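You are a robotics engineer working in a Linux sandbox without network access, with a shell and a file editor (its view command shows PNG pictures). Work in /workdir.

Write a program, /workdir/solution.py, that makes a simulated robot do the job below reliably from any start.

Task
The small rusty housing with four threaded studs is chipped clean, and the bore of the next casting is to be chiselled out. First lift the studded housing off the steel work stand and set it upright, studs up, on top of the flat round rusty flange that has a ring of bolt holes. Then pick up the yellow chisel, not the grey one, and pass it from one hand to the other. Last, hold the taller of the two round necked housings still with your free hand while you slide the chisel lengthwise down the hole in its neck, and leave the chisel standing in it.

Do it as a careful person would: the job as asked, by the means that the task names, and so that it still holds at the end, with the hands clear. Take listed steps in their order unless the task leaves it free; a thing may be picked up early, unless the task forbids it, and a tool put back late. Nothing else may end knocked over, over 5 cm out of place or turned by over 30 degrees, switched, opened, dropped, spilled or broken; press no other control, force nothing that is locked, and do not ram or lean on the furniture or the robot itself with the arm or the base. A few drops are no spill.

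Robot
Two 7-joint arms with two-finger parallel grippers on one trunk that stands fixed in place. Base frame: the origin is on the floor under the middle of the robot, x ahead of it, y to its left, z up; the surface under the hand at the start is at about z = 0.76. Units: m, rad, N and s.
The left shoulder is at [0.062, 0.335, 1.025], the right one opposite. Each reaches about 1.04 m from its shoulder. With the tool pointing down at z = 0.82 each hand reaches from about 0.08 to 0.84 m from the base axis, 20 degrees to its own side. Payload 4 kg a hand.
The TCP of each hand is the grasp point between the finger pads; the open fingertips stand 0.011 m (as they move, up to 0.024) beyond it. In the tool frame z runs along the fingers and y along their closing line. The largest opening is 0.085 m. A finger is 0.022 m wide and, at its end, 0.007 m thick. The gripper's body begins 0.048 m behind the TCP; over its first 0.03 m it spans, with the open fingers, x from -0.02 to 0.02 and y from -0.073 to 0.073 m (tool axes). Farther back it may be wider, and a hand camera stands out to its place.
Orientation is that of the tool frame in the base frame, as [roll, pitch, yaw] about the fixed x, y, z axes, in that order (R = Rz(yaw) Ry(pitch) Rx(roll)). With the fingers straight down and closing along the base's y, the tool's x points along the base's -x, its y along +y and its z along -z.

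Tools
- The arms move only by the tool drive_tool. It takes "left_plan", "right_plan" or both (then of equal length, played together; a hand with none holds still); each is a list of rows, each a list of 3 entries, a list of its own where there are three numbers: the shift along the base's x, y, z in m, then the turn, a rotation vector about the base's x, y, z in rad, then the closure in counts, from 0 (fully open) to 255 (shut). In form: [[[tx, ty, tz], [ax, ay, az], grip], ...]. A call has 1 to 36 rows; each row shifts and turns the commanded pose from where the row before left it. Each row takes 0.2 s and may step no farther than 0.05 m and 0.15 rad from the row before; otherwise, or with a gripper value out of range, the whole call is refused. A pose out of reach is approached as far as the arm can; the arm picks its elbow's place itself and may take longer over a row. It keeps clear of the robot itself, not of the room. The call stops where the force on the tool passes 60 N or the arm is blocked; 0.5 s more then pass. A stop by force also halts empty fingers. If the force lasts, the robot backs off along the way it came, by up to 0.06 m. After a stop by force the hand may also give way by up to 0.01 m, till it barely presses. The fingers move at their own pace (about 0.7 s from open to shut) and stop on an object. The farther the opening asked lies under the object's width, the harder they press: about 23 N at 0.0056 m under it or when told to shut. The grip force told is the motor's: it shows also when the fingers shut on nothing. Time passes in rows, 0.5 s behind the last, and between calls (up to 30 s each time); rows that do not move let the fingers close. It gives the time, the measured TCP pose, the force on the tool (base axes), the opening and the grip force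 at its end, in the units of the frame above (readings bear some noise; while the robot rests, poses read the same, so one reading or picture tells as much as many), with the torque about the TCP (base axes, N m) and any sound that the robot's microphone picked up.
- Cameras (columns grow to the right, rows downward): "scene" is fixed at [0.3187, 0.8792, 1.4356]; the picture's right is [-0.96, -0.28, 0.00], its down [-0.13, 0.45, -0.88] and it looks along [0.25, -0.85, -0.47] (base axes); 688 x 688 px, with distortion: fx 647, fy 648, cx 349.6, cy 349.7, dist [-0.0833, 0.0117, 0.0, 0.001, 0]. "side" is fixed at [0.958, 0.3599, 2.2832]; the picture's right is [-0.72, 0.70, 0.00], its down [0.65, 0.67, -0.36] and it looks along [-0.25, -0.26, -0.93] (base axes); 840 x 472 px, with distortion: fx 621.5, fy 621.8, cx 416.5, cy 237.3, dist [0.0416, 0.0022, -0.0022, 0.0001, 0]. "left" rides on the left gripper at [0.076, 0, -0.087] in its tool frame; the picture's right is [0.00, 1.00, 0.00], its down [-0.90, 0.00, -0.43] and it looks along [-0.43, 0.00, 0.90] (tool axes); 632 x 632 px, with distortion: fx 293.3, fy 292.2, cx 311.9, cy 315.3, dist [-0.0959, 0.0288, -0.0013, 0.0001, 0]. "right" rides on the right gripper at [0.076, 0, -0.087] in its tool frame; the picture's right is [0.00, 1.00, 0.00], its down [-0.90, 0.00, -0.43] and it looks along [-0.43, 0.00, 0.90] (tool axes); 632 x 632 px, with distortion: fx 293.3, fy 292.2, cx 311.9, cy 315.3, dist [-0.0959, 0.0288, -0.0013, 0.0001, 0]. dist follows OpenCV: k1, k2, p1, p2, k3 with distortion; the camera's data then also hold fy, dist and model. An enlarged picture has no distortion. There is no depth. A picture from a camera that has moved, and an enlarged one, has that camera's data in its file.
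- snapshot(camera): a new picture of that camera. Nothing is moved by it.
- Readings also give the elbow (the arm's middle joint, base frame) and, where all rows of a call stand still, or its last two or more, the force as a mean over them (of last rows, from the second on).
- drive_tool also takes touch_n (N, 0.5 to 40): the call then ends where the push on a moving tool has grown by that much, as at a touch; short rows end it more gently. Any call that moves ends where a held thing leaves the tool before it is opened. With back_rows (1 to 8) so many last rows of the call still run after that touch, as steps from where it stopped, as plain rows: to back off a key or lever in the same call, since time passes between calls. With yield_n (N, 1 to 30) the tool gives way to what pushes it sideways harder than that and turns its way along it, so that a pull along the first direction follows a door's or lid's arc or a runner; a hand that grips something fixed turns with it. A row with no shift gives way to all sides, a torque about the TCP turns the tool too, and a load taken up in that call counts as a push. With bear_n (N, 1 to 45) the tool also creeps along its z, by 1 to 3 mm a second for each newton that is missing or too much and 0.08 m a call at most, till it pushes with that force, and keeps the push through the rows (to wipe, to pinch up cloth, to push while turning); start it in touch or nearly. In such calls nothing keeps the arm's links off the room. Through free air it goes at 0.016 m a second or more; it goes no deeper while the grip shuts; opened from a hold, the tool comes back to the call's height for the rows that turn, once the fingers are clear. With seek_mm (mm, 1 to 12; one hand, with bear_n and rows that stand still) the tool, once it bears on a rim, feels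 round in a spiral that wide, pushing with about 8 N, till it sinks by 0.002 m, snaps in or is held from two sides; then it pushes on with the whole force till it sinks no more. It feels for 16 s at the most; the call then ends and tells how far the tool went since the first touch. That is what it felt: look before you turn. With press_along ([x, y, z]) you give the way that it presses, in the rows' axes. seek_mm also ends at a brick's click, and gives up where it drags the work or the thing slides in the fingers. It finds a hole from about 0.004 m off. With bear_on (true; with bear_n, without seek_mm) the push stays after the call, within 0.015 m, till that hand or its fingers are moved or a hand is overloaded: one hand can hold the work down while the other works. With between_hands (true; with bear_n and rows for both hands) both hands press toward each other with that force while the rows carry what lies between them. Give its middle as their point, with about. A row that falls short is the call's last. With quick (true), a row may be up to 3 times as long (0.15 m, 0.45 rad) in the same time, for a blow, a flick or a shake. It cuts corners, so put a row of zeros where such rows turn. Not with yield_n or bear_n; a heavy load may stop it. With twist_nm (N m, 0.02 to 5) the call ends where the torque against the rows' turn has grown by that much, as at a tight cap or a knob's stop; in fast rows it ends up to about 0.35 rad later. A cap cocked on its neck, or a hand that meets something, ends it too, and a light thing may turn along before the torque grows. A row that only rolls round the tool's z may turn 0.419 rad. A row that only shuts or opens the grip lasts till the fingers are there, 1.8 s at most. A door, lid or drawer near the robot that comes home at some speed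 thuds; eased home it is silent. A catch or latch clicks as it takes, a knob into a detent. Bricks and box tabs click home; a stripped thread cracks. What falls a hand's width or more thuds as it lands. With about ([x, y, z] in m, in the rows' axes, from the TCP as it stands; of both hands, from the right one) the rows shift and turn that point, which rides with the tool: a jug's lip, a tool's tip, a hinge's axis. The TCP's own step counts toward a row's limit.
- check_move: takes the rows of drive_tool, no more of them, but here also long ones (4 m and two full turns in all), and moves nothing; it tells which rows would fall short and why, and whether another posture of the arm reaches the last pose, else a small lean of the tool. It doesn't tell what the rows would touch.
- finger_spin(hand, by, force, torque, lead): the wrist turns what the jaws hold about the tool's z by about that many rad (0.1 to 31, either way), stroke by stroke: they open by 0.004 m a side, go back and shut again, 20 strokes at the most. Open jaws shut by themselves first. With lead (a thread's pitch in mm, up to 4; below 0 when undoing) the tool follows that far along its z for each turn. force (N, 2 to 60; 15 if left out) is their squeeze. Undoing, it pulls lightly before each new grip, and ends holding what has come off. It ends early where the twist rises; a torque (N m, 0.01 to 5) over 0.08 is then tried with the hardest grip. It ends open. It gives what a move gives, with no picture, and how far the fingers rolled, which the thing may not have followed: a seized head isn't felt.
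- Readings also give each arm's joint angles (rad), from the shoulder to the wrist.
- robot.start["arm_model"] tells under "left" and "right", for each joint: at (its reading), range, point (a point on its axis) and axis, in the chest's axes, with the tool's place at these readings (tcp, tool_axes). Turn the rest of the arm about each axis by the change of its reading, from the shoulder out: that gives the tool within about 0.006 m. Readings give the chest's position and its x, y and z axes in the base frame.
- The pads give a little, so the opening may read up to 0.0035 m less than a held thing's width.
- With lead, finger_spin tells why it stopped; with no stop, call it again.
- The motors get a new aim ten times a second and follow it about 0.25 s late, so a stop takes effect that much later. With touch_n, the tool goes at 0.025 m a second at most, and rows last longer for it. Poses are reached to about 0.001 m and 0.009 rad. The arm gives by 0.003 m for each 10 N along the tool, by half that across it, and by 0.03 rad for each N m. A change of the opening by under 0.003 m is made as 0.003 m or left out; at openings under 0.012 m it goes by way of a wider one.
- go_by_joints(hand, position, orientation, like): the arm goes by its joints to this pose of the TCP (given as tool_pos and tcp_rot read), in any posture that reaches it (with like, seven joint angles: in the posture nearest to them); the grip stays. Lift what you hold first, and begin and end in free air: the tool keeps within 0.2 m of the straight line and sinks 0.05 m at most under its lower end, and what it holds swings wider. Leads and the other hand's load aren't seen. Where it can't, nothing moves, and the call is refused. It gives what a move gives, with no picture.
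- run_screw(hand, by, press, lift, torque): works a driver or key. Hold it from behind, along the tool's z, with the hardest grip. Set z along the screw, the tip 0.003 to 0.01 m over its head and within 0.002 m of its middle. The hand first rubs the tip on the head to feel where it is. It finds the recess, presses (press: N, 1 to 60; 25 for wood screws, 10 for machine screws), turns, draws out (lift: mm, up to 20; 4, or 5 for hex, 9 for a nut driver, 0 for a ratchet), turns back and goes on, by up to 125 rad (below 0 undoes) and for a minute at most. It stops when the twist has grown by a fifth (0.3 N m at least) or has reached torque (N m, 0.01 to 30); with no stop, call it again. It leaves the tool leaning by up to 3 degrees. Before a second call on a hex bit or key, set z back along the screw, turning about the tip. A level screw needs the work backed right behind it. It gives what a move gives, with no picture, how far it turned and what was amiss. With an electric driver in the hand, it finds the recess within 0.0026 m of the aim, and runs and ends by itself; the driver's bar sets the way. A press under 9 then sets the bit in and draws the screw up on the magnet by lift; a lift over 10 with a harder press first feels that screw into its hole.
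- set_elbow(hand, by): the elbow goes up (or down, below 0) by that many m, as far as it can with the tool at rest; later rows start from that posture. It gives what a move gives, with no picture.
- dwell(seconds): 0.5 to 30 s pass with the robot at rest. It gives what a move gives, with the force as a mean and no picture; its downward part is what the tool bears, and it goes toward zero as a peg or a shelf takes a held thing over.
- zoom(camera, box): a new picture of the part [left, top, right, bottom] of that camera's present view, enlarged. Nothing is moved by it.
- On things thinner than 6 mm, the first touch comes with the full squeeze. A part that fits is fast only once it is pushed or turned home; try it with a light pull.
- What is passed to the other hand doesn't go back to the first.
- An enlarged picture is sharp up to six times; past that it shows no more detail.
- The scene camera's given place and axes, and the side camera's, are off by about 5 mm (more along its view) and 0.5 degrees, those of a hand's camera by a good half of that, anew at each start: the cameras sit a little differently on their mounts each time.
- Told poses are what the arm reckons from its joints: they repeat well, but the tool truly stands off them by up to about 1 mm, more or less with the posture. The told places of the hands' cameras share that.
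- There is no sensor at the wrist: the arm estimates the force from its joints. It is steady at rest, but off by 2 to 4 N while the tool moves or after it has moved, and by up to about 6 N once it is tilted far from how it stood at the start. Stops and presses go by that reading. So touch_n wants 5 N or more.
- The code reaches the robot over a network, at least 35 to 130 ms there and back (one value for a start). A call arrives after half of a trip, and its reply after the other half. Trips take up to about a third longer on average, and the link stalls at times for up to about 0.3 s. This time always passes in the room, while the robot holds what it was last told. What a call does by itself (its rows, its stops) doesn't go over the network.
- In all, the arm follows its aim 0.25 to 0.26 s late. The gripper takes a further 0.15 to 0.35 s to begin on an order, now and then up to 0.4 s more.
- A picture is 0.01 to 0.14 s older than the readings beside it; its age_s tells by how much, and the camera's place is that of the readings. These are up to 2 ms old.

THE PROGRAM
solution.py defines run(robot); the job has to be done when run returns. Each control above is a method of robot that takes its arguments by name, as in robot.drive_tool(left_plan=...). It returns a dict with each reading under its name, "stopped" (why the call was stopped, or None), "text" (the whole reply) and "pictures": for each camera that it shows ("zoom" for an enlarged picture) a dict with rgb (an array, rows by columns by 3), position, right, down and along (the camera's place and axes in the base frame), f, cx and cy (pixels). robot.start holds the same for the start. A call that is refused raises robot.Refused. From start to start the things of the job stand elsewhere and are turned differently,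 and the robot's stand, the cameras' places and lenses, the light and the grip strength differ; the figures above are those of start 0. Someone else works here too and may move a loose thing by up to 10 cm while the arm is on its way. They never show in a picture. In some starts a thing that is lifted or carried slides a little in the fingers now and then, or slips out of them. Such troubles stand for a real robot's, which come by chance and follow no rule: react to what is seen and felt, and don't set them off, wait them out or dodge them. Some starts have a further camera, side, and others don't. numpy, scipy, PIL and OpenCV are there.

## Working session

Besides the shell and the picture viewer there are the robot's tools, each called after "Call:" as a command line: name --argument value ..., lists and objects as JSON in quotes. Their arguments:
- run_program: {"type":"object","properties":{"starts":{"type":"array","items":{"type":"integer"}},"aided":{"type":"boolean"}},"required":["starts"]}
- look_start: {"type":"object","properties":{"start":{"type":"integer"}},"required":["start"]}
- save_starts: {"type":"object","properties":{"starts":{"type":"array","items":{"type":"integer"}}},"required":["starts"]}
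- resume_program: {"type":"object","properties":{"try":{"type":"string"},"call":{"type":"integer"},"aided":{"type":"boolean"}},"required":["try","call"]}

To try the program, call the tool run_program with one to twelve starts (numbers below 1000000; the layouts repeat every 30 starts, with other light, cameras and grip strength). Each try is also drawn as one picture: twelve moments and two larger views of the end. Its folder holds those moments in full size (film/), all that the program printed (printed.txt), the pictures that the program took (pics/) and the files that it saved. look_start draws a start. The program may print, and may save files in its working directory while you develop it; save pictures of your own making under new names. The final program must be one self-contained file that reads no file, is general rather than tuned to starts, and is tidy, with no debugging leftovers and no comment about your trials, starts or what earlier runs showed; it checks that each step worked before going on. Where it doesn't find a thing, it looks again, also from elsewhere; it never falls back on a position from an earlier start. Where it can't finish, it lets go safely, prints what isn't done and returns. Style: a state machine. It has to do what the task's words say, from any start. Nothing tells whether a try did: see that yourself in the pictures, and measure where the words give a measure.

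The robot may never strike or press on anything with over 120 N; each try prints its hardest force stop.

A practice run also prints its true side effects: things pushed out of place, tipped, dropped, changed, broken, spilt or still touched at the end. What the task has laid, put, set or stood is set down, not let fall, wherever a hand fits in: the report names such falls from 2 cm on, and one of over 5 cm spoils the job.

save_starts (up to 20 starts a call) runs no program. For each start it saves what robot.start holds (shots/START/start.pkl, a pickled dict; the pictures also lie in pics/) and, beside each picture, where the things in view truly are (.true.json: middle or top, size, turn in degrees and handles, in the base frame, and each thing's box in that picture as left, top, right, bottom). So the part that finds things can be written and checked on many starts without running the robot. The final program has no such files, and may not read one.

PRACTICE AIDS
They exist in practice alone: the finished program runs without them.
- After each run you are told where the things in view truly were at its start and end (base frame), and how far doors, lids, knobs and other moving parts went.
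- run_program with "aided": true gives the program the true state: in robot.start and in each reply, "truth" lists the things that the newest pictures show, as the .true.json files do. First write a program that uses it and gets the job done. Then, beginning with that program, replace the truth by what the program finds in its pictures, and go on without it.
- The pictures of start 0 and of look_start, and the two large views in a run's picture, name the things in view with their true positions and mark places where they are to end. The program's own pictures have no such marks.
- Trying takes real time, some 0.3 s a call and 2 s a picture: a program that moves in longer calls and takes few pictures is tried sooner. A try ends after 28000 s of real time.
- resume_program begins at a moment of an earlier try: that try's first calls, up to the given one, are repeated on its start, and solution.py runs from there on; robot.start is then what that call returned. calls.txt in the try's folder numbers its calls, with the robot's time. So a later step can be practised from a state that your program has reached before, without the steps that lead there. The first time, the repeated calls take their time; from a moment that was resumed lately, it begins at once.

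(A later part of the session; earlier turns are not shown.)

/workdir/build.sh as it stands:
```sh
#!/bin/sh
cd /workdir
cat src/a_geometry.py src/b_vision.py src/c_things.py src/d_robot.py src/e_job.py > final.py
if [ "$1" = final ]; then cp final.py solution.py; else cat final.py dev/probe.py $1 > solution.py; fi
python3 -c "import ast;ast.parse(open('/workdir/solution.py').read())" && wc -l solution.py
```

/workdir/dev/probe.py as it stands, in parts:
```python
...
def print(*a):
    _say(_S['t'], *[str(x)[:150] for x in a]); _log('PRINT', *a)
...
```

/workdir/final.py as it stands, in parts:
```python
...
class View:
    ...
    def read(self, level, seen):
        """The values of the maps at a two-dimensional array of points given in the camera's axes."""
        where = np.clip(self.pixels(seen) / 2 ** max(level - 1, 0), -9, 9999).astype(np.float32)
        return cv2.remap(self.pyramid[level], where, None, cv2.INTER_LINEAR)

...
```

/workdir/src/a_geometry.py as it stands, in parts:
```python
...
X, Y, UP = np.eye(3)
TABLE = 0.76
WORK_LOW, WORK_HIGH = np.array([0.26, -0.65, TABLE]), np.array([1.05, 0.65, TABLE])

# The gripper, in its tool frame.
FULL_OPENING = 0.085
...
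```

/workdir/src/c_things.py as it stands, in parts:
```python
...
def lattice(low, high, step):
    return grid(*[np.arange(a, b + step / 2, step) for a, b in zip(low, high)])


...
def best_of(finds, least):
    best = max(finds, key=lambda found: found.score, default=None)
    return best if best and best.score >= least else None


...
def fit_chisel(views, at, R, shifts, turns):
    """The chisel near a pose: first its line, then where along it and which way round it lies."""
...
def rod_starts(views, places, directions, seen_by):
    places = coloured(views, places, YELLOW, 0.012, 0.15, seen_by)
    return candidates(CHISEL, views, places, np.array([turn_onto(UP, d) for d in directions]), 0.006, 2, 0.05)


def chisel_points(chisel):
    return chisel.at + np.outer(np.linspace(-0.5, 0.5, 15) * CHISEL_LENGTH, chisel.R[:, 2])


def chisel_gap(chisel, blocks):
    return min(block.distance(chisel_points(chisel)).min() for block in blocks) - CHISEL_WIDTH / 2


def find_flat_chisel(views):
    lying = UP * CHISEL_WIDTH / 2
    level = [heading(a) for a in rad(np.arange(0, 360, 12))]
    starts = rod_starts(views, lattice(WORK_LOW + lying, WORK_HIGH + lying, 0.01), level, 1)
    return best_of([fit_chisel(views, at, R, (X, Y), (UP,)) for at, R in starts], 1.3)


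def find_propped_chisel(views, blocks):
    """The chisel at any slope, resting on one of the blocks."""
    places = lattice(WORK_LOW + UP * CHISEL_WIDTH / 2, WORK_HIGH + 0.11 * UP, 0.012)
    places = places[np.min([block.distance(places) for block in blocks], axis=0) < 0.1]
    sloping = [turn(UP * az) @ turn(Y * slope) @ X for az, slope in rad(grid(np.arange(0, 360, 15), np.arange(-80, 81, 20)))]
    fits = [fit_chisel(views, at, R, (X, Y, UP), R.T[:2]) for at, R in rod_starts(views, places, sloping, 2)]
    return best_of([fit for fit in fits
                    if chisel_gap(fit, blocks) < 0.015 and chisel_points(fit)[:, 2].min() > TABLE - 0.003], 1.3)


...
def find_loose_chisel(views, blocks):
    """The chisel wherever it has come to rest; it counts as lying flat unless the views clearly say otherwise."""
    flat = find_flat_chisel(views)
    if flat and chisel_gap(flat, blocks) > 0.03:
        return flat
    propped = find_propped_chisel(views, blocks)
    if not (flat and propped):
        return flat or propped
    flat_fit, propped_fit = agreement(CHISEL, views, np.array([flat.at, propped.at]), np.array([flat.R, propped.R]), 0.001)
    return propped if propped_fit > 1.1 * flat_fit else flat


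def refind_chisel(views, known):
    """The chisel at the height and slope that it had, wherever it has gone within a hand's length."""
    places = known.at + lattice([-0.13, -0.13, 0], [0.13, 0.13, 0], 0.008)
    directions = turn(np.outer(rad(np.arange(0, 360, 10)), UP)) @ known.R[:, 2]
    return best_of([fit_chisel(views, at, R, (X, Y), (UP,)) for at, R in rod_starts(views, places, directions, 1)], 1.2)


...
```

Call:
run_program --starts '[7,8,11,13,14,15,17,18]' --aided true

```text
start 7: the program ran to its end; ended at 274 s after 124 calls; force stops 0; side effects: none; picture: runs/023_start7/film.png
truly, at the start (base frame, m): studded suction housing middle [0.873, 0.103, 1.022], turned -87.0 degrees; adapter flange middle [0.693, -0.361, 0.775], turned -82.0 degrees; yellow cold chisel middle [0.425, -0.169, 0.771], turned -116.0 degrees; tall bearing housing middle [0.744, 0.413, 0.819], turned -65.0 degrees; tall housing bush top [0.744, 0.413, 0.76], turned -90.0 degrees
truly, at the end (base frame, m): studded suction housing middle [0.696, -0.362, 0.827], turned -170.0 degrees; adapter flange middle [0.693, -0.361, 0.775], turned -82.0 degrees; yellow cold chisel middle [0.744, 0.419, 0.857], turned -85.0 degrees; tall bearing housing middle [0.743, 0.412, 0.819], turned -68.0 degrees; tall housing bush top [0.743, 0.412, 0.76], turned -93.0 degrees; scale flake middle [0.806, 0.232, 0.967], turned -70.0 degrees; short bearing housing middle [0.605, 0.461, 0.794], turned -43.0 degrees; scale flake middle [0.848, 0.238, 0.967], turned 20.0 degrees; steel work stand middle [0.87, 0.142, 0.892], turned -75.0 degrees; rust flake middle [0.551, 0.719, 0.762], turned 103.0 degrees; rust flake middle [1.013, 0.364, 0.762], turned 87.0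 degrees
truly, parts that move: lattice gate turns from 32 (shut) to -35 (open) degrees: 0 at the start, 0 to 0 on the way, 0 at the end; slatted gate leaf turns from 0 (shut) to 170 (open) degrees: 0 at the start, 0 to 0 on the way, 0 at the end
INJECT raise_chisel right [0.5395, 0.0482, 0.9492]
175.6 move_chisel_clear: the right arm stopped (right hand): the held thing left the tool; the commanded pose is now the measured one
181.5 raise_chisel: the chisel slipped out of the right hand
274.0 The job is done.
repeats {'grip_chisel': 2, 'raise_chisel': 3, 'inspect_chisel': 2, 'recover': 2}

start 8: the program ran to its end; ended at 318 s after 131 calls; force stops 0; side effects: none; picture: runs/023_start8/film.png
truly, at the start (base frame, m): studded suction housing middle [0.873, 0.053, 1.022], turned -87.0 degrees; adapter flange middle [0.693, -0.411, 0.775], turned -82.0 degrees; yellow cold chisel middle [0.493, -0.124, 0.771], turned 1.0 degrees; tall bearing housing middle [0.744, 0.363, 0.819], turned -65.0 degrees; tall housing bush top [0.744, 0.363, 0.76], turned -90.0 degrees
truly, at the end (base frame, m): studded suction housing middle [0.694, -0.411, 0.827], turned -136.0 degrees; adapter flange middle [0.693, -0.411, 0.775], turned -82.0 degrees; yellow cold chisel middle [0.749, 0.365, 0.858], turned 180.0 degrees; tall bearing housing middle [0.742, 0.363, 0.819], turned -66.0 degrees; tall housing bush top [0.742, 0.363, 0.76], turned -91.0 degrees; short bearing housing middle [0.605, 0.411, 0.794], turned -43.0 degrees; scale flake middle [0.806, 0.182, 0.967], turned -70.0 degrees; scale flake middle [0.848, 0.188, 0.967], turned 20.0 degrees; steel work stand middle [0.87, 0.092, 0.892], turned -75.0 degrees; rust flake middle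 [0.551, 0.669, 0.762], turned 103.0 degrees; rust flake middle [1.013, 0.314, 0.762], turned 87.0 degrees
truly, parts that move: lattice gate turns from 32 (shut) to -35 (open) degrees: 0 at the start, 0 to 0 on the way, 0 at the end; slatted gate leaf turns from 0 (shut) to 170 (open) degrees: 0 at the start, 0 to 0 on the way, 0 at the end
INJECT hold_casting left [0.6785, 0.4248, 1.0877]
183.1 hold_casting: the chisel slipped out of the left hand
317.9 The job is done.
repeats {'grip_chisel': 2, 'raise_chisel': 2, 'inspect_chisel': 2, 'hold_casting': 2}

start 11: the program ran to its end; ended at 360 s after 147 calls; force stops 0; side effects: none; picture: runs/023_start11/film.png
truly, at the start (base frame, m): studded suction housing middle [0.873, 0.053, 1.022], turned -87.0 degrees; adapter flange middle [0.693, -0.411, 0.775], turned -82.0 degrees; yellow cold chisel middle [0.505, -0.192, 0.771], turned 102.0 degrees; tall bearing housing middle [0.744, 0.363, 0.819], turned -65.0 degrees; tall housing bush top [0.744, 0.363, 0.76], turned -90.0 degrees
truly, at the end (base frame, m): studded suction housing middle [0.695, -0.41, 0.827], turned -175.0 degrees; adapter flange middle [0.693, -0.411, 0.775], turned -82.0 degrees; yellow cold chisel middle [0.736, 0.36, 0.857], turned -1.0 degrees; tall bearing housing middle [0.742, 0.364, 0.819], turned -66.0 degrees; tall housing bush top [0.742, 0.364, 0.76], turned -91.0 degrees; short bearing housing middle [0.604, 0.412, 0.794], turned -43.0 degrees; scale flake middle [0.806, 0.182, 0.967], turned -70.0 degrees; scale flake middle [0.848, 0.188, 0.967], turned 20.0 degrees; steel work stand middle [0.87, 0.092, 0.892], turned -75.0 degrees; rust flake middle [0.672, 0.089, 0.761], turned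 178.0 degrees; rust flake middle [1.013, 0.314, 0.762], turned 87.0 degrees
truly, parts that move: lattice gate turns from 32 (shut) to -35 (open) degrees: 0 at the start, 0 to 0 on the way, 0 at the end; slatted gate leaf turns from 0 (shut) to 170 (open) degrees: 0 at the start, 0 to 0 on the way, 0 at the end
INJECT hold_casting left [0.6677, 0.4007, 1.0891]
177.5 hold_casting: the chisel slipped out of the left hand
359.3 The job is done.
repeats {'grip_chisel': 3, 'raise_chisel': 2, 'inspect_chisel': 2, 'hold_casting': 2}

start 13: the program ran to its end; ended at 403 s after 165 calls; force stops 0; side effects: none; picture: runs/023_start13/film.png
truly, at the start (base frame, m): studded suction housing middle [0.872, 0.003, 1.022], turned -87.0 degrees; adapter flange middle [0.693, -0.461, 0.775], turned -82.0 degrees; yellow cold chisel middle [0.444, -0.368, 0.771], turned -62.0 degrees; tall bearing housing middle [0.744, 0.313, 0.819], turned -65.0 degrees; tall housing bush top [0.744, 0.313, 0.76], turned -90.0 degrees
truly, at the end (base frame, m): studded suction housing middle [0.701, -0.464, 0.827], turned -150.0 degrees; adapter flange middle [0.693, -0.461, 0.775], turned -82.0 degrees; yellow cold chisel middle [0.748, 0.307, 0.857], turned 133.0 degrees; tall bearing housing middle [0.742, 0.312, 0.819], turned -67.0 degrees; tall housing bush top [0.742, 0.312, 0.76], turned -92.0 degrees; short bearing housing middle [0.605, 0.361, 0.794], turned -43.0 degrees; scale flake middle [0.848, 0.138, 0.967], turned 20.0 degrees; steel work stand middle [0.87, 0.042, 0.892], turned -75.0 degrees; rust flake middle [0.551, 0.619, 0.762], turned 103.0 degrees; rust flake middle [1.013, 0.264, 0.762], turned 87.0 degrees
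truly, parts that move: lattice gate turns from 32 (shut) to -35 (open) degrees: 0 at the start, 0 to 0 on the way, 0 at the end; slatted gate leaf turns from 0 (shut) to 170 (open) degrees: 0 at the start, 0 to 0 on the way, 0 at the end
INJECT hold_casting left [0.6566, 0.3244, 1.0885]
182.4 hold_casting: the chisel slipped out of the left hand
262.1 raise_chisel: the chisel slipped out of the left hand
303.6 raise_chisel: the chisel slipped out of the left hand
402.6 The job is done.
repeats {'grip_chisel': 4, 'raise_chisel': 4, 'inspect_chisel': 2, 'hold_casting': 2, 'recover': 3, 'find_chisel': 3}

start 14: the program ran to its end; ended at 446 s after 168 calls; force stops 0; side effects: none; picture: runs/023_start14/film.png
truly, at the start (base frame, m): studded suction housing middle [0.873, 0.053, 1.022], turned -87.0 degrees; adapter flange middle [0.693, -0.411, 0.775], turned -82.0 degrees; yellow cold chisel middle [0.451, -0.14, 0.771], turned -76.0 degrees; tall bearing housing middle [0.744, 0.363, 0.819], turned -65.0 degrees; tall housing bush top [0.744, 0.363, 0.76], turned -90.0 degrees
truly, at the end (base frame, m): studded suction housing middle [0.695, -0.412, 0.827], turned -170.0 degrees; adapter flange middle [0.693, -0.411, 0.775], turned -82.0 degrees; yellow cold chisel middle [0.738, 0.357, 0.858], turned 47.0 degrees; tall bearing housing middle [0.742, 0.362, 0.819], turned -70.0 degrees; tall housing bush top [0.742, 0.362, 0.76], turned -95.0 degrees; short bearing housing middle [0.605, 0.411, 0.794], turned -43.0 degrees; scale flake middle [0.806, 0.182, 0.967], turned -70.0 degrees; scale flake middle [0.848, 0.187, 0.967], turned 20.0 degrees; steel work stand middle [0.87, 0.092, 0.892], turned -75.0 degrees; rust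 flake middle [0.672, 0.089, 0.761], turned 178.0 degrees; rust flake middle [0.714, 0.056, 0.761], turned -90.0 degrees; rust flake middle [1.013, 0.314, 0.762], turned 87.0 degrees
truly, parts that move: lattice gate turns from 32 (shut) to -35 (open) degrees: 0 at the start, 0 to 0 on the way, 0 at the end; slatted gate leaf turns from 0 (shut) to 170 (open) degrees: 0 at the start, 0 to 0 on the way, 0 at the end
INJECT hold_casting left [0.625, 0.2682, 1.089]
184.4 hold_casting: the chisel slipped out of the left hand
445.4 The job is done.
repeats {'grip_chisel': 5, 'raise_chisel': 2, 'inspect_chisel': 2, 'hold_casting': 2, 'find_chisel': 3}

start 15: the program ran to its end; ended at 627 s after 303 calls; force stops 0; side effects: none; picture: runs/023_start15/film.png
truly, at the start (base frame, m): studded suction housing middle [0.873, 0.103, 1.022], turned -87.0 degrees; adapter flange middle [0.693, -0.361, 0.775], turned -82.0 degrees; yellow cold chisel middle [0.634, -0.106, 0.771], turned -72.0 degrees; tall bearing housing middle [0.744, 0.413, 0.819], turned -65.0 degrees; tall housing bush top [0.744, 0.413, 0.76], turned -90.0 degrees
truly, at the end (base frame, m): studded suction housing middle [0.694, -0.367, 0.827], turned -136.0 degrees; adapter flange middle [0.693, -0.361, 0.775], turned -82.0 degrees; yellow cold chisel middle [0.58, 0.679, 0.771], turned 1.0 degrees; tall bearing housing middle [0.742, 0.414, 0.819], turned -67.0 degrees; tall housing bush top [0.742, 0.414, 0.76], turned -92.0 degrees; lattice gate middle [0.476, -0.586, 1.183], turned to 0.0 degrees (shut 32.0, open -35.0); slatted gate leaf middle [0.364, -0.641, 1.186], turned to 0.0 degrees (shut 0.0, open 170.0); short bearing housing middle [0.605, 0.461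, 0.794], turned -43.0 degrees; swarf crumb middle [0.618, -0.441, 0.762], turned 110.0 degrees; swarf crumb middle [0.615, -0.459, 0.762], turned 10.0 degrees; rusty wire offcut middle [0.611, -0.485, 0.761], turned -112.0 degrees; swarf crumb middle [0.605, -0.51, 0.762], turned 60.0 degrees; rusty wire offcut middle [0.651, -0.447, 0.761], turned 168.0 degrees; steel wire offcut middle [0.646, -0.473, 0.761], turned -167.0 degrees; rusty wire offcut middle [0.628, -0.514, 0.761], turned -134.0 degrees; rusty wire offcut middle [0.658, -0.479, 0.761], turned -146.0 degrees
truly, parts that move: lattice gate turns from 32 (shut) to -35 (open) degrees: 0 at the start, 0 to 0 on the way, 0 at the end; slatted gate leaf turns from 0 (shut) to 170 (open) degrees: 0 at the start, 0 to 0 on the way, 0 at the end
144.3 raise_chisel: the chisel slipped out of the right hand
INJECT insert_chisel left [0.6892, 0.4609, 1.0886]
228.2 insert_chisel: the chisel slipped out of the left hand
626.5 Giving up: find_chisel does not succeed.
626.5 Not done: stand the chisel in the tall housing's bore.
repeats {'grip_chisel': 2, 'raise_chisel': 2, 'recover': 2, 'find_chisel': 12}

start 17: the program ran to its end; ended at 316 s after 136 calls; force stops 0; side effects: none; picture: runs/023_start17/film.png
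truly, at the start (base frame, m): studded suction housing middle [0.872, 0.003, 1.022], turned -87.0 degrees; adapter flange middle [0.693, -0.461, 0.775], turned -82.0 degrees; yellow cold chisel middle [0.505, -0.431, 0.771], turned 66.0 degrees; tall bearing housing middle [0.744, 0.313, 0.819], turned -65.0 degrees; tall housing bush top [0.744, 0.313, 0.76], turned -90.0 degrees
truly, at the end (base frame, m): studded suction housing middle [0.694, -0.461, 0.827], turned -165.0 degrees; adapter flange middle [0.693, -0.461, 0.775], turned -82.0 degrees; yellow cold chisel middle [0.748, 0.307, 0.857], turned 133.0 degrees; tall bearing housing middle [0.742, 0.311, 0.819], turned -65.0 degrees; short bearing housing middle [0.605, 0.361, 0.794], turned -43.0 degrees; scale flake middle [0.848, 0.138, 0.967], turned 20.0 degrees; steel work stand middle [0.87, 0.042, 0.892], turned -75.0 degrees; rust flake middle [0.551, 0.619, 0.762], turned 103.0 degrees; rust flake middle [1.013, 0.264, 0.762], turned 87.0 degrees
truly, parts that move: lattice gate turns from 32 (shut) to -35 (open) degrees: 0 at the start, 0 to 0 on the way, 0 at the end; slatted gate leaf turns from 0 (shut) to 170 (open) degrees: 0 at the start, 0 to 0 on the way, 0 at the end
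INJECT insert_chisel left [0.7196, 0.3387, 1.0879]
197.0 insert_chisel: the chisel slipped out of the left hand
315.9 The job is done.
repeats {'grip_chisel': 2, 'raise_chisel': 2, 'inspect_chisel': 2, 'hold_casting': 2, 'insert_chisel': 2}

start 18: the program ran to its end; ended at 311 s after 131 calls; force stops 0; side effects: none; picture: runs/023_start18/film.png
truly, at the start (base frame, m): studded suction housing middle [0.923, 0.053, 1.022], turned -87.0 degrees; adapter flange middle [0.743, -0.411, 0.775], turned -82.0 degrees; yellow cold chisel middle [0.596, -0.052, 0.771], turned 141.0 degrees; tall bearing housing middle [0.794, 0.363, 0.819], turned -65.0 degrees; tall housing bush top [0.794, 0.363, 0.76], turned -90.0 degrees
truly, at the end (base frame, m): studded suction housing middle [0.743, -0.41, 0.827], turned -150.0 degrees; adapter flange middle [0.743, -0.411, 0.775], turned -82.0 degrees; yellow cold chisel middle [0.8, 0.359, 0.857], turned 133.0 degrees; tall bearing housing middle [0.794, 0.363, 0.819], turned -65.0 degrees; short bearing housing middle [0.655, 0.411, 0.794], turned -43.0 degrees; scale flake middle [0.856, 0.182, 0.967], turned -70.0 degrees; scale flake middle [0.898, 0.188, 0.967], turned 20.0 degrees; steel work stand middle [0.92, 0.092, 0.892], turned -75.0 degrees; rust flake middle [1.063, 0.314, 0.762], turned 87.0 degrees
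truly, parts that move: lattice gate turns from 32 (shut) to -35 (open) degrees: 0 at the start, 0 to 0 on the way, 0 at the end; slatted gate leaf turns from 0 (shut) to 170 (open) degrees: 0 at the start, 0 to 0 on the way, 0 at the end
INJECT hold_casting left [0.7301, 0.4289, 1.088]
170.8 hold_casting: the chisel slipped out of the left hand
311.1 The job is done.
repeats {'grip_chisel': 2, 'raise_chisel': 2, 'inspect_chisel': 2, 'hold_casting': 2}
```

```bash
cd /workdir; ./lg 023_start15 INJECT 42 | cut -c1-170; echo; ./lg 023_start14 INJECT 110 | grep -v "^#" | cut -c1-170
```

```text
INJECT
#100 228.2 drive[5] left [0.689,0.461,1.089] F[0.2,-2.7,1.6] w0.0  
PRINT insert_chisel: the chisel slipped out of the left hand
== recover
#101 229.6 drive[1] left [0.689,0.461,1.089] F[0.2,-2.6,1.6] w0.0249  
#102 231.2 drive[5] left [0.626,0.519,1.138] F[3.1,-1.9,1.0] w0.0249  
#103 232.6 drive[1] right [0.739,0.41,0.857] F[-0.1,1.0,2.0] w0.0847  
#104 234.1 drive[5] right [0.673,0.338,0.88] F[0.5,0.6,0.9] w0.0847  
#105 236.6 drive[6] right [0.674,0.338,1.099] F[-0.6,0.3,1.7] w0.0847  
== find_chisel
#106 241.1 go_by right [0.438,-0.368,1.167] F[0.7,0.2,-0.1] w0.0847  
#107 242.7 drive[1] left [0.626,0.519,1.139] F[3.9,-1.6,-0.6] w0.0847  
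#108 250.1 go_by left [0.567,0.373,1.156] F[0.7,-0.3,0.0] w0.0847  
#110 254.8 go_by left [0.524,0.525,1.157] F[2.8,-0.1,-0.5] w0.0847  
   find_standing_chisel -> None | true [0.58,0.679,0.771] y1.0 t0 
   find_flat_chisel -> None | true [0.58,0.679,0.771] y1.0 t0 
   find_propped_chisel -> None | true [0.58,0.679,0.771] y1.0 t0 
   find_loose_chisel -> None | true [0.58,0.679,0.771] y1.0 t0 
#112 260.5 go_by left [0.561,0.199,1.246] F[2.1,-0.8,-0.7] w0.0847  
#114 262.2 go_by left [0.453,0.298,1.245] F[1.4,0.4,0.3] w0.0847  
#116 265.7 go_by left [0.41,0.504,1.197] F[2.6,-4.0,0.8] w0.0847  
#118 269.3 go_by right [0.614,-0.128,1.246] F[0.8,-0.1,1.5] w0.0847  
#120 271.9 go_by right [0.484,-0.161,1.247] F[0.7,-1.4,2.1] w0.0847  
#122 275.4 go_by right [0.436,-0.338,1.197] F[0.6,0.1,1.0] w0.0847  
   find_flat_chisel -> None | true [0.58,0.679,0.771] y1.0 t0 
   find_propped_chisel -> None | true [0.58,0.679,0.771] y1.0 t0 
   find_loose_chisel -> None | true [0.58,0.679,0.771] y1.0 t0 
== find_chisel
#124 280.1 drive[1] left [0.41,0.503,1.197] F[0.9,0.3,0.3] w0.0847  
#125 286.0 go_by left [0.447,-0.023,1.104] F[2.4,0.2,0.1] w0.0847  
#127 290.3 go_by left [0.543,0.151,1.101] F[0.5,-2.1,-1.9] w0.0847  
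   find_standing_chisel -> None | true [0.58,0.679,0.771] y1.0 t0 
   find_flat_chisel -> None | true [0.58,0.679,0.771] y1.0 t0 
   find_propped_chisel -> None | true [0.58,0.679,0.771] y1.0 t0 
   find_loose_chisel -> None | true [0.58,0.679,0.771] y1.0 t0 
#129 293.7 go_by left [0.455,0.462,1.166] F[0.8,-2.4,0.5] w0.0847  
#130 297.1 go_by left [0.646,0.126,1.186] F[0.5,-1.3,0.3] w0.0847  
#132 299.0 go_by left [0.513,0.227,1.187] F[1.0,-2.8,0.8] w0.0847  
#134 301.8 go_by left [0.479,0.423,1.136] F[2.3,-2.4,0.3] w0.0847  
#136 305.0 go_by right [0.699,-0.2,1.185] F[0.0,0.0,0.6] w0.0847  
#138 307.3 go_by right [0.566,-0.234,1.187] F[0.2,-0.3,1.9] w0.0847  
#140 309.9 go_by right [0.461,-0.398,1.14] F[0.5,0.1,0.2] w0.0847  

INJECT
PRINT hold_casting: the chisel slipped out of the left hand
== recover
== find_chisel
   find_standing_chisel -> None | true [0.666,0.226,0.855] y134.0 t91 
   find_flat_chisel -> None | true [0.666,0.226,0.855] y134.0 t91 
   find_propped_chisel -> [0.665 0.226 0.851] z[-0.28  0.3  -0.91] s3.82 | true [0.666,0.226,0.855] y134.0 t91 
   find_loose_chisel -> [0.665 0.226 0.851] z[-0.28  0.3  -0.91] s3.82 | true [0.666,0.226,0.855] y134.0 t91 
   find_flat_chisel -> [0.684 0.247 0.771] z[-0.99  0.16  0.  ] s2.22 | true [0.666,0.226,0.855] y134.0 t91 
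   find_loose_chisel -> [0.684 0.247 0.771] z[-0.99  0.16  0.  ] s2.22 | true [0.666,0.226,0.855] y134.0 t91 
== grip_chisel
   refind_chisel -> [0.762 0.203 0.771] z[-0.87  0.49  0.  ] s1.25 | true [0.666,0.226,0.855] y134.0 t91 
== grip_chisel
   refind_chisel -> [0.954 0.099 0.771] z[ 0.99  0.12 -0.  ] s1.38 | true [0.666,0.226,0.855] y134.0 t91 
== grip_chisel
== find_chisel
   find_standing_chisel -> None | true [0.666,0.226,0.855] y134.0 t91 
   find_flat_chisel -> None | true [0.666,0.226,0.855] y134.0 t91 
   find_propped_chisel -> None | true [0.666,0.226,0.855] y134.0 t91 
   find_loose_chisel -> None | true [0.666,0.226,0.855] y134.0 t91 
   find_flat_chisel -> [0.716 0.306 0.771] z[ 0.83  0.56 -0.  ] s1.50 | true [0.666,0.226,0.855] y134.0 t91 
   find_propped_chisel -> [0.665 0.228 0.853] z[-0.26  0.32 -0.91] s3.72 | true [0.666,0.226,0.855] y134.0 t91 
   find_loose_chisel -> [0.665 0.228 0.853] z[-0.26  0.32 -0.91] s3.72 | true [0.666,0.226,0.855] y134.0 t91 
== find_chisel
   find_standing_chisel -> None | true [0.666,0.226,0.855] y134.0 t91 
   find_flat_chisel -> None | true [0.666,0.226,0.855] y134.0 t91 
   find_propped_chisel -> [0.664 0.227 0.851] z[-0.28  0.3  -0.91] s3.44 | true [0.666,0.226,0.855] y134.0 t91 
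   find_loose_chisel -> [0.664 0.227 0.851] z[-0.28  0.3  -0.91] s3.44 | true [0.666,0.226,0.855] y134.0 t91 
   find_flat_chisel -> None | true [0.666,0.226,0.855] y134.0 t91 
   find_propped_chisel -> [0.664 0.228 0.848] z[-0.28  0.31 -0.91] s3.48 | true [0.666,0.226,0.855] y134.0 t91 
   find_loose_chisel -> [0.664 0.228 0.848] z[-0.28  0.31 -0.91] s3.48 | true [0.666,0.226,0.855] y134.0 t91 
== grip_chisel
   refind_chisel -> [0.666 0.224 0.848] z[-0.28  0.3  -0.91] s3.61 | true [0.666,0.226,0.855] y134.0 t91 
   refind_chisel -> [0.665 0.228 0.848] z[-0.27  0.31 -0.91] s2.77 | true [0.666,0.226,0.855] y134.0 t91 
   chisel_still_there -> True | true [0.666,0.226,0.855] y134.0 t91 
== raise_chisel
== inspect_chisel
   sight_chisel -> True held [(([0.548,0.062,0.951]),([ 0.01,-0.02,-1.  ]),'in tool',([-0.043, 0.   , 0.012]),([-0.96, 0.  , 0.28]))] | true [0.547,0.062,0.954] y-69.0 t8
== hold_casting
   find_mouths -> [0.741 0.363 0.881] z[0. 0. 1.] s2.69 | true [0.744,0.363,0.819] y-65.0 t0 
   sight_chisel -> True held [(([0.681,0.428,1.023]),([ 0.01,-0.  ,-1.  ]),'in tool',([-0.043, 0.   , 0.011]),([-0.96,-0.  , 0.29]))] | true [0.681,0.427,1.027] y-35.0 t9
   find_mouths -> [0.743 0.363 0.879] z[0. 0. 1.] s2.55 | true [0.744,0.363,0.819] y-65.0 t0 
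== insert_chisel
   find_mouths -> [0.742 0.363 0.879] z[0. 0. 1.] s2.22 | true [0.743,0.364,0.819] y-65.0 t0 
   chisel_beside_mouth -> False held [(([0.742,0.363,0.982]),([-0.01,-0.  ,-1.  ]),'in tool',([-0.043, 0.   , 0.011]),([-0.96,-0.  , 0.29]))] | true [0.742,0.362,0.985] y
   chisel_beside_mouth -> False held [(([0.743,0.363,0.874]),([-0., 0.,-1.]),'in tool',([-0.043, 0.   , 0.011]),([-0.96,-0.  , 0.29]))] | true [0.743,0.362,0.878] y-95.0 
== let_go
```

```bash
cd /workdir && python3 - <<'E'
from PIL import Image
a=Image.open('start0/pics/000_side.png').convert('RGB'); b=Image.open('start0/pics/000_scene.png').convert('RGB')
im=Image.new('RGB',(a.width+b.width,max(a.height,b.height))); im.paste(a,(0,0)); im.paste(b,(a.width,0)); im.save('view/a.png')
E
cat > /tmp/s5.py <<'E'
import re,glob,numpy as np,collections
D=collections.defaultdict(list)
for f in sorted(glob.glob('/workdir/runs/02[1-9]_*/log.txt')):
    L=open(f).read().split('\n'); state=''
    for i,l in enumerate(L):
        if l.startswith('=='): state=l[3:]
        m=re.match(r'\s+(refind_chisel|find_flat_chisel|find_propped_chisel) -> \[([^\]]*)\] z\[[^\]]*\] s([\d.]+) \| true \[([^\]]*)\]',l)
        if m:
            e=np.linalg.norm(np.array(m[2].split(),float)-np.array(m[4].split(','),float))
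            key=m[1]+(' 2nd' if 'still_there' in L[i+1] else '')+(' survey' if state=='survey' else '')
            D[key,e<0.028].append(float(m[3]))
for k in sorted(D): print(k,len(D[k]),sorted(D[k])[:8] if k[1] else sorted(D[k])[::-1][:12])
E
python3 /tmp/s5.py
```

```text
('find_flat_chisel', np.False_) 2 [2.22, 1.5]
('find_flat_chisel', np.True_) 28 [2.5, 2.7, 2.75, 2.89, 2.92, 2.98, 3.05, 3.25]
('find_flat_chisel survey', np.True_) 24 [2.52, 3.05, 3.53, 3.57, 3.61, 3.8, 3.86, 3.87]
('find_propped_chisel', np.False_) 12 [3.03, 2.51, 2.46, 2.34, 2.27, 2.19, 2.14, 2.06, 2.03, 1.94, 1.76, 1.72]
('find_propped_chisel', np.True_) 20 [2.99, 3.31, 3.36, 3.44, 3.48, 3.52, 3.54, 3.58]
('refind_chisel', np.False_) 4 [2.36, 2.21, 1.38, 1.25]
('refind_chisel', np.True_) 48 [1.95, 2.02, 2.3, 3.03, 3.23, 3.28, 3.47, 3.51]
('refind_chisel 2nd', np.True_) 44 [1.38, 2.13, 2.13, 2.16, 2.32, 2.52, 2.61, 2.65]
```

View /workdir/view/a.png

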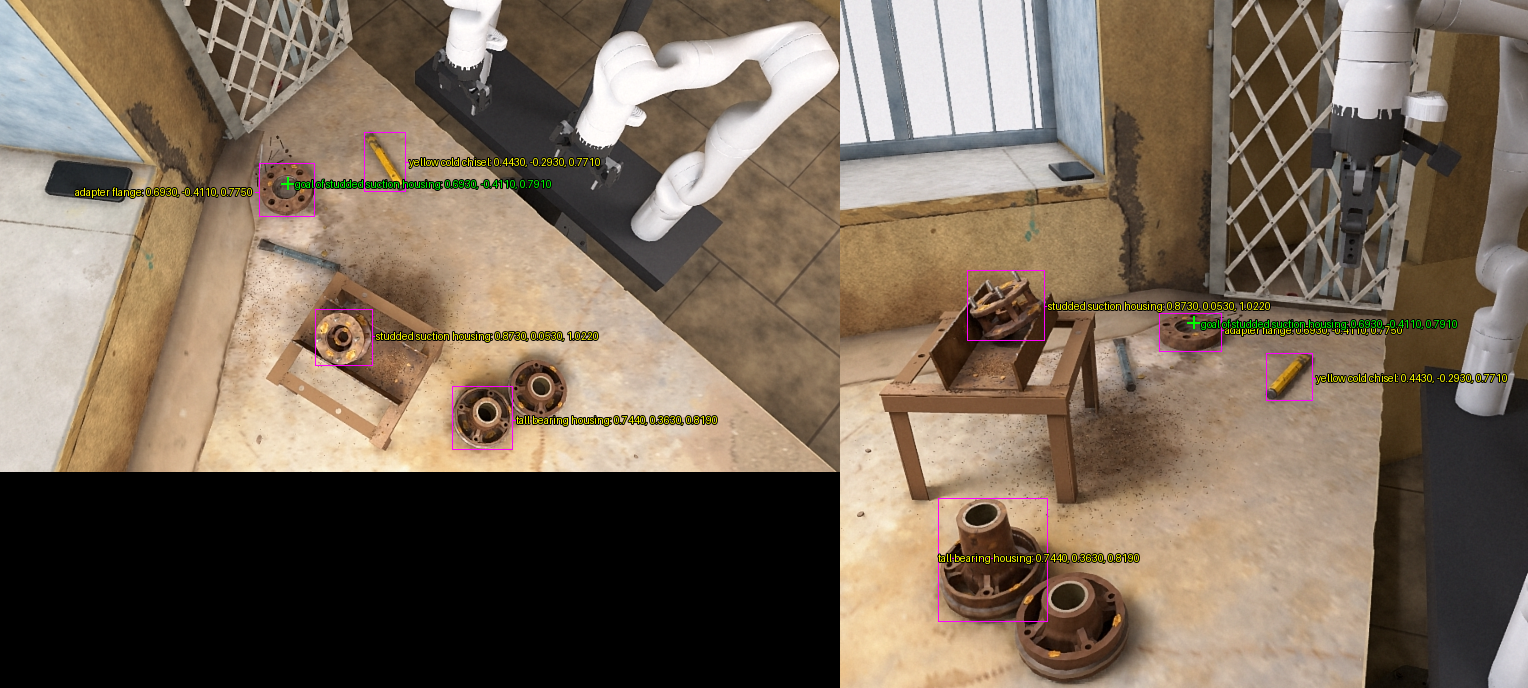

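```bash
cd /workdir && python3 - <<'E'
p='src/c_things.py'; s=open(p).read()
s=s.replace("starts = rod_starts(views, lattice(WORK_LOW + lying, WORK_HIGH + lying, 0.01), level, 1)\n    return best_of([fit_chisel(views, at, R, (X, Y), (UP,)) for at, R in starts], 1.3)",
"starts = rod_starts(views, lattice(WORK_LOW + lying, WORK_HIGH + ROLLING_ROOM * Y + lying, 0.01), level, 1)\n    return best_of([fit_chisel(views, at, R, (X, Y), (UP,)) for at, R in starts], 1.6)")
s=s.replace("chisel_points(fit)[:, 2].min() > TABLE - 0.003], 1.3)","chisel_points(fit)[:, 2].min() > TABLE - 0.003], 1.8)")
s=s.replace('''    flat = find_flat_chisel(views)
    if flat and chisel_gap(flat, blocks) > 0.03:
        return flat
    propped = find_propped_chisel(views, blocks)
''','''    flat, propped = find_flat_chisel(views), find_propped_chisel(views, blocks)
''')
s=s.replace("for at, R in rod_starts(views, places, directions, 1)], 1.2)","for at, R in rod_starts(views, places, directions, 1)], 1.5)")
open(p,'w').write(s)
p='src/a_geometry.py'; s=open(p).read()
s=s.replace("np.array([1.05, 0.65, TABLE])\n","np.array([1.05, 0.65, TABLE])\nROLLING_ROOM = 0.3              # a dropped chisel may end up this far to the left of the work\n")
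open(p,'w').write(s)
E
grep -n "ROLLING\|1\.[568])" src/*.py | cut -c1-150
python3 dev/mkinject.py 15:insert_chisel:1:0.3 14:hold_casting:2:0.6 19:insert_chisel:1:0.2 20:hold_casting:2:0.5 21:hold_casting:2:0.65 22:insert_chisel:1:0.4 23:hold_casting:2:0.8 24:insert_chisel:1:0.6 && ./build.sh dev/inject.py
```

```text
src/a_geometry.py:13:ROLLING_ROOM = 0.3              # a dropped chisel may end up this far to the left of the work
src/c_things.py:133:    return find_housing(views, WORK_LOW + (STAND_HEIGHT + 0.03) * UP, WORK_HIGH + (STAND_HEIGHT + 0.17) * UP, 8, 1.6)
src/c_things.py:196:    starts = rod_starts(views, lattice(WORK_LOW + lying, WORK_HIGH + ROLLING_ROOM * Y + lying, 0.01), level, 1)
src/c_things.py:197:    return best_of([fit_chisel(views, at, R, (X, Y), (UP,)) for at, R in starts], 1.6)
src/c_things.py:207:                    if chisel_gap(fit, blocks) < 0.015 and chisel_points(fit)[:, 2].min() > TABLE - 0.003], 1.8)
src/c_things.py:233:    return best_of([fit_chisel(views, at, R, (X, Y), (UP,)) for at, R in rod_starts(views, places, directions, 1)], 1.5)
1491 solution.py
```

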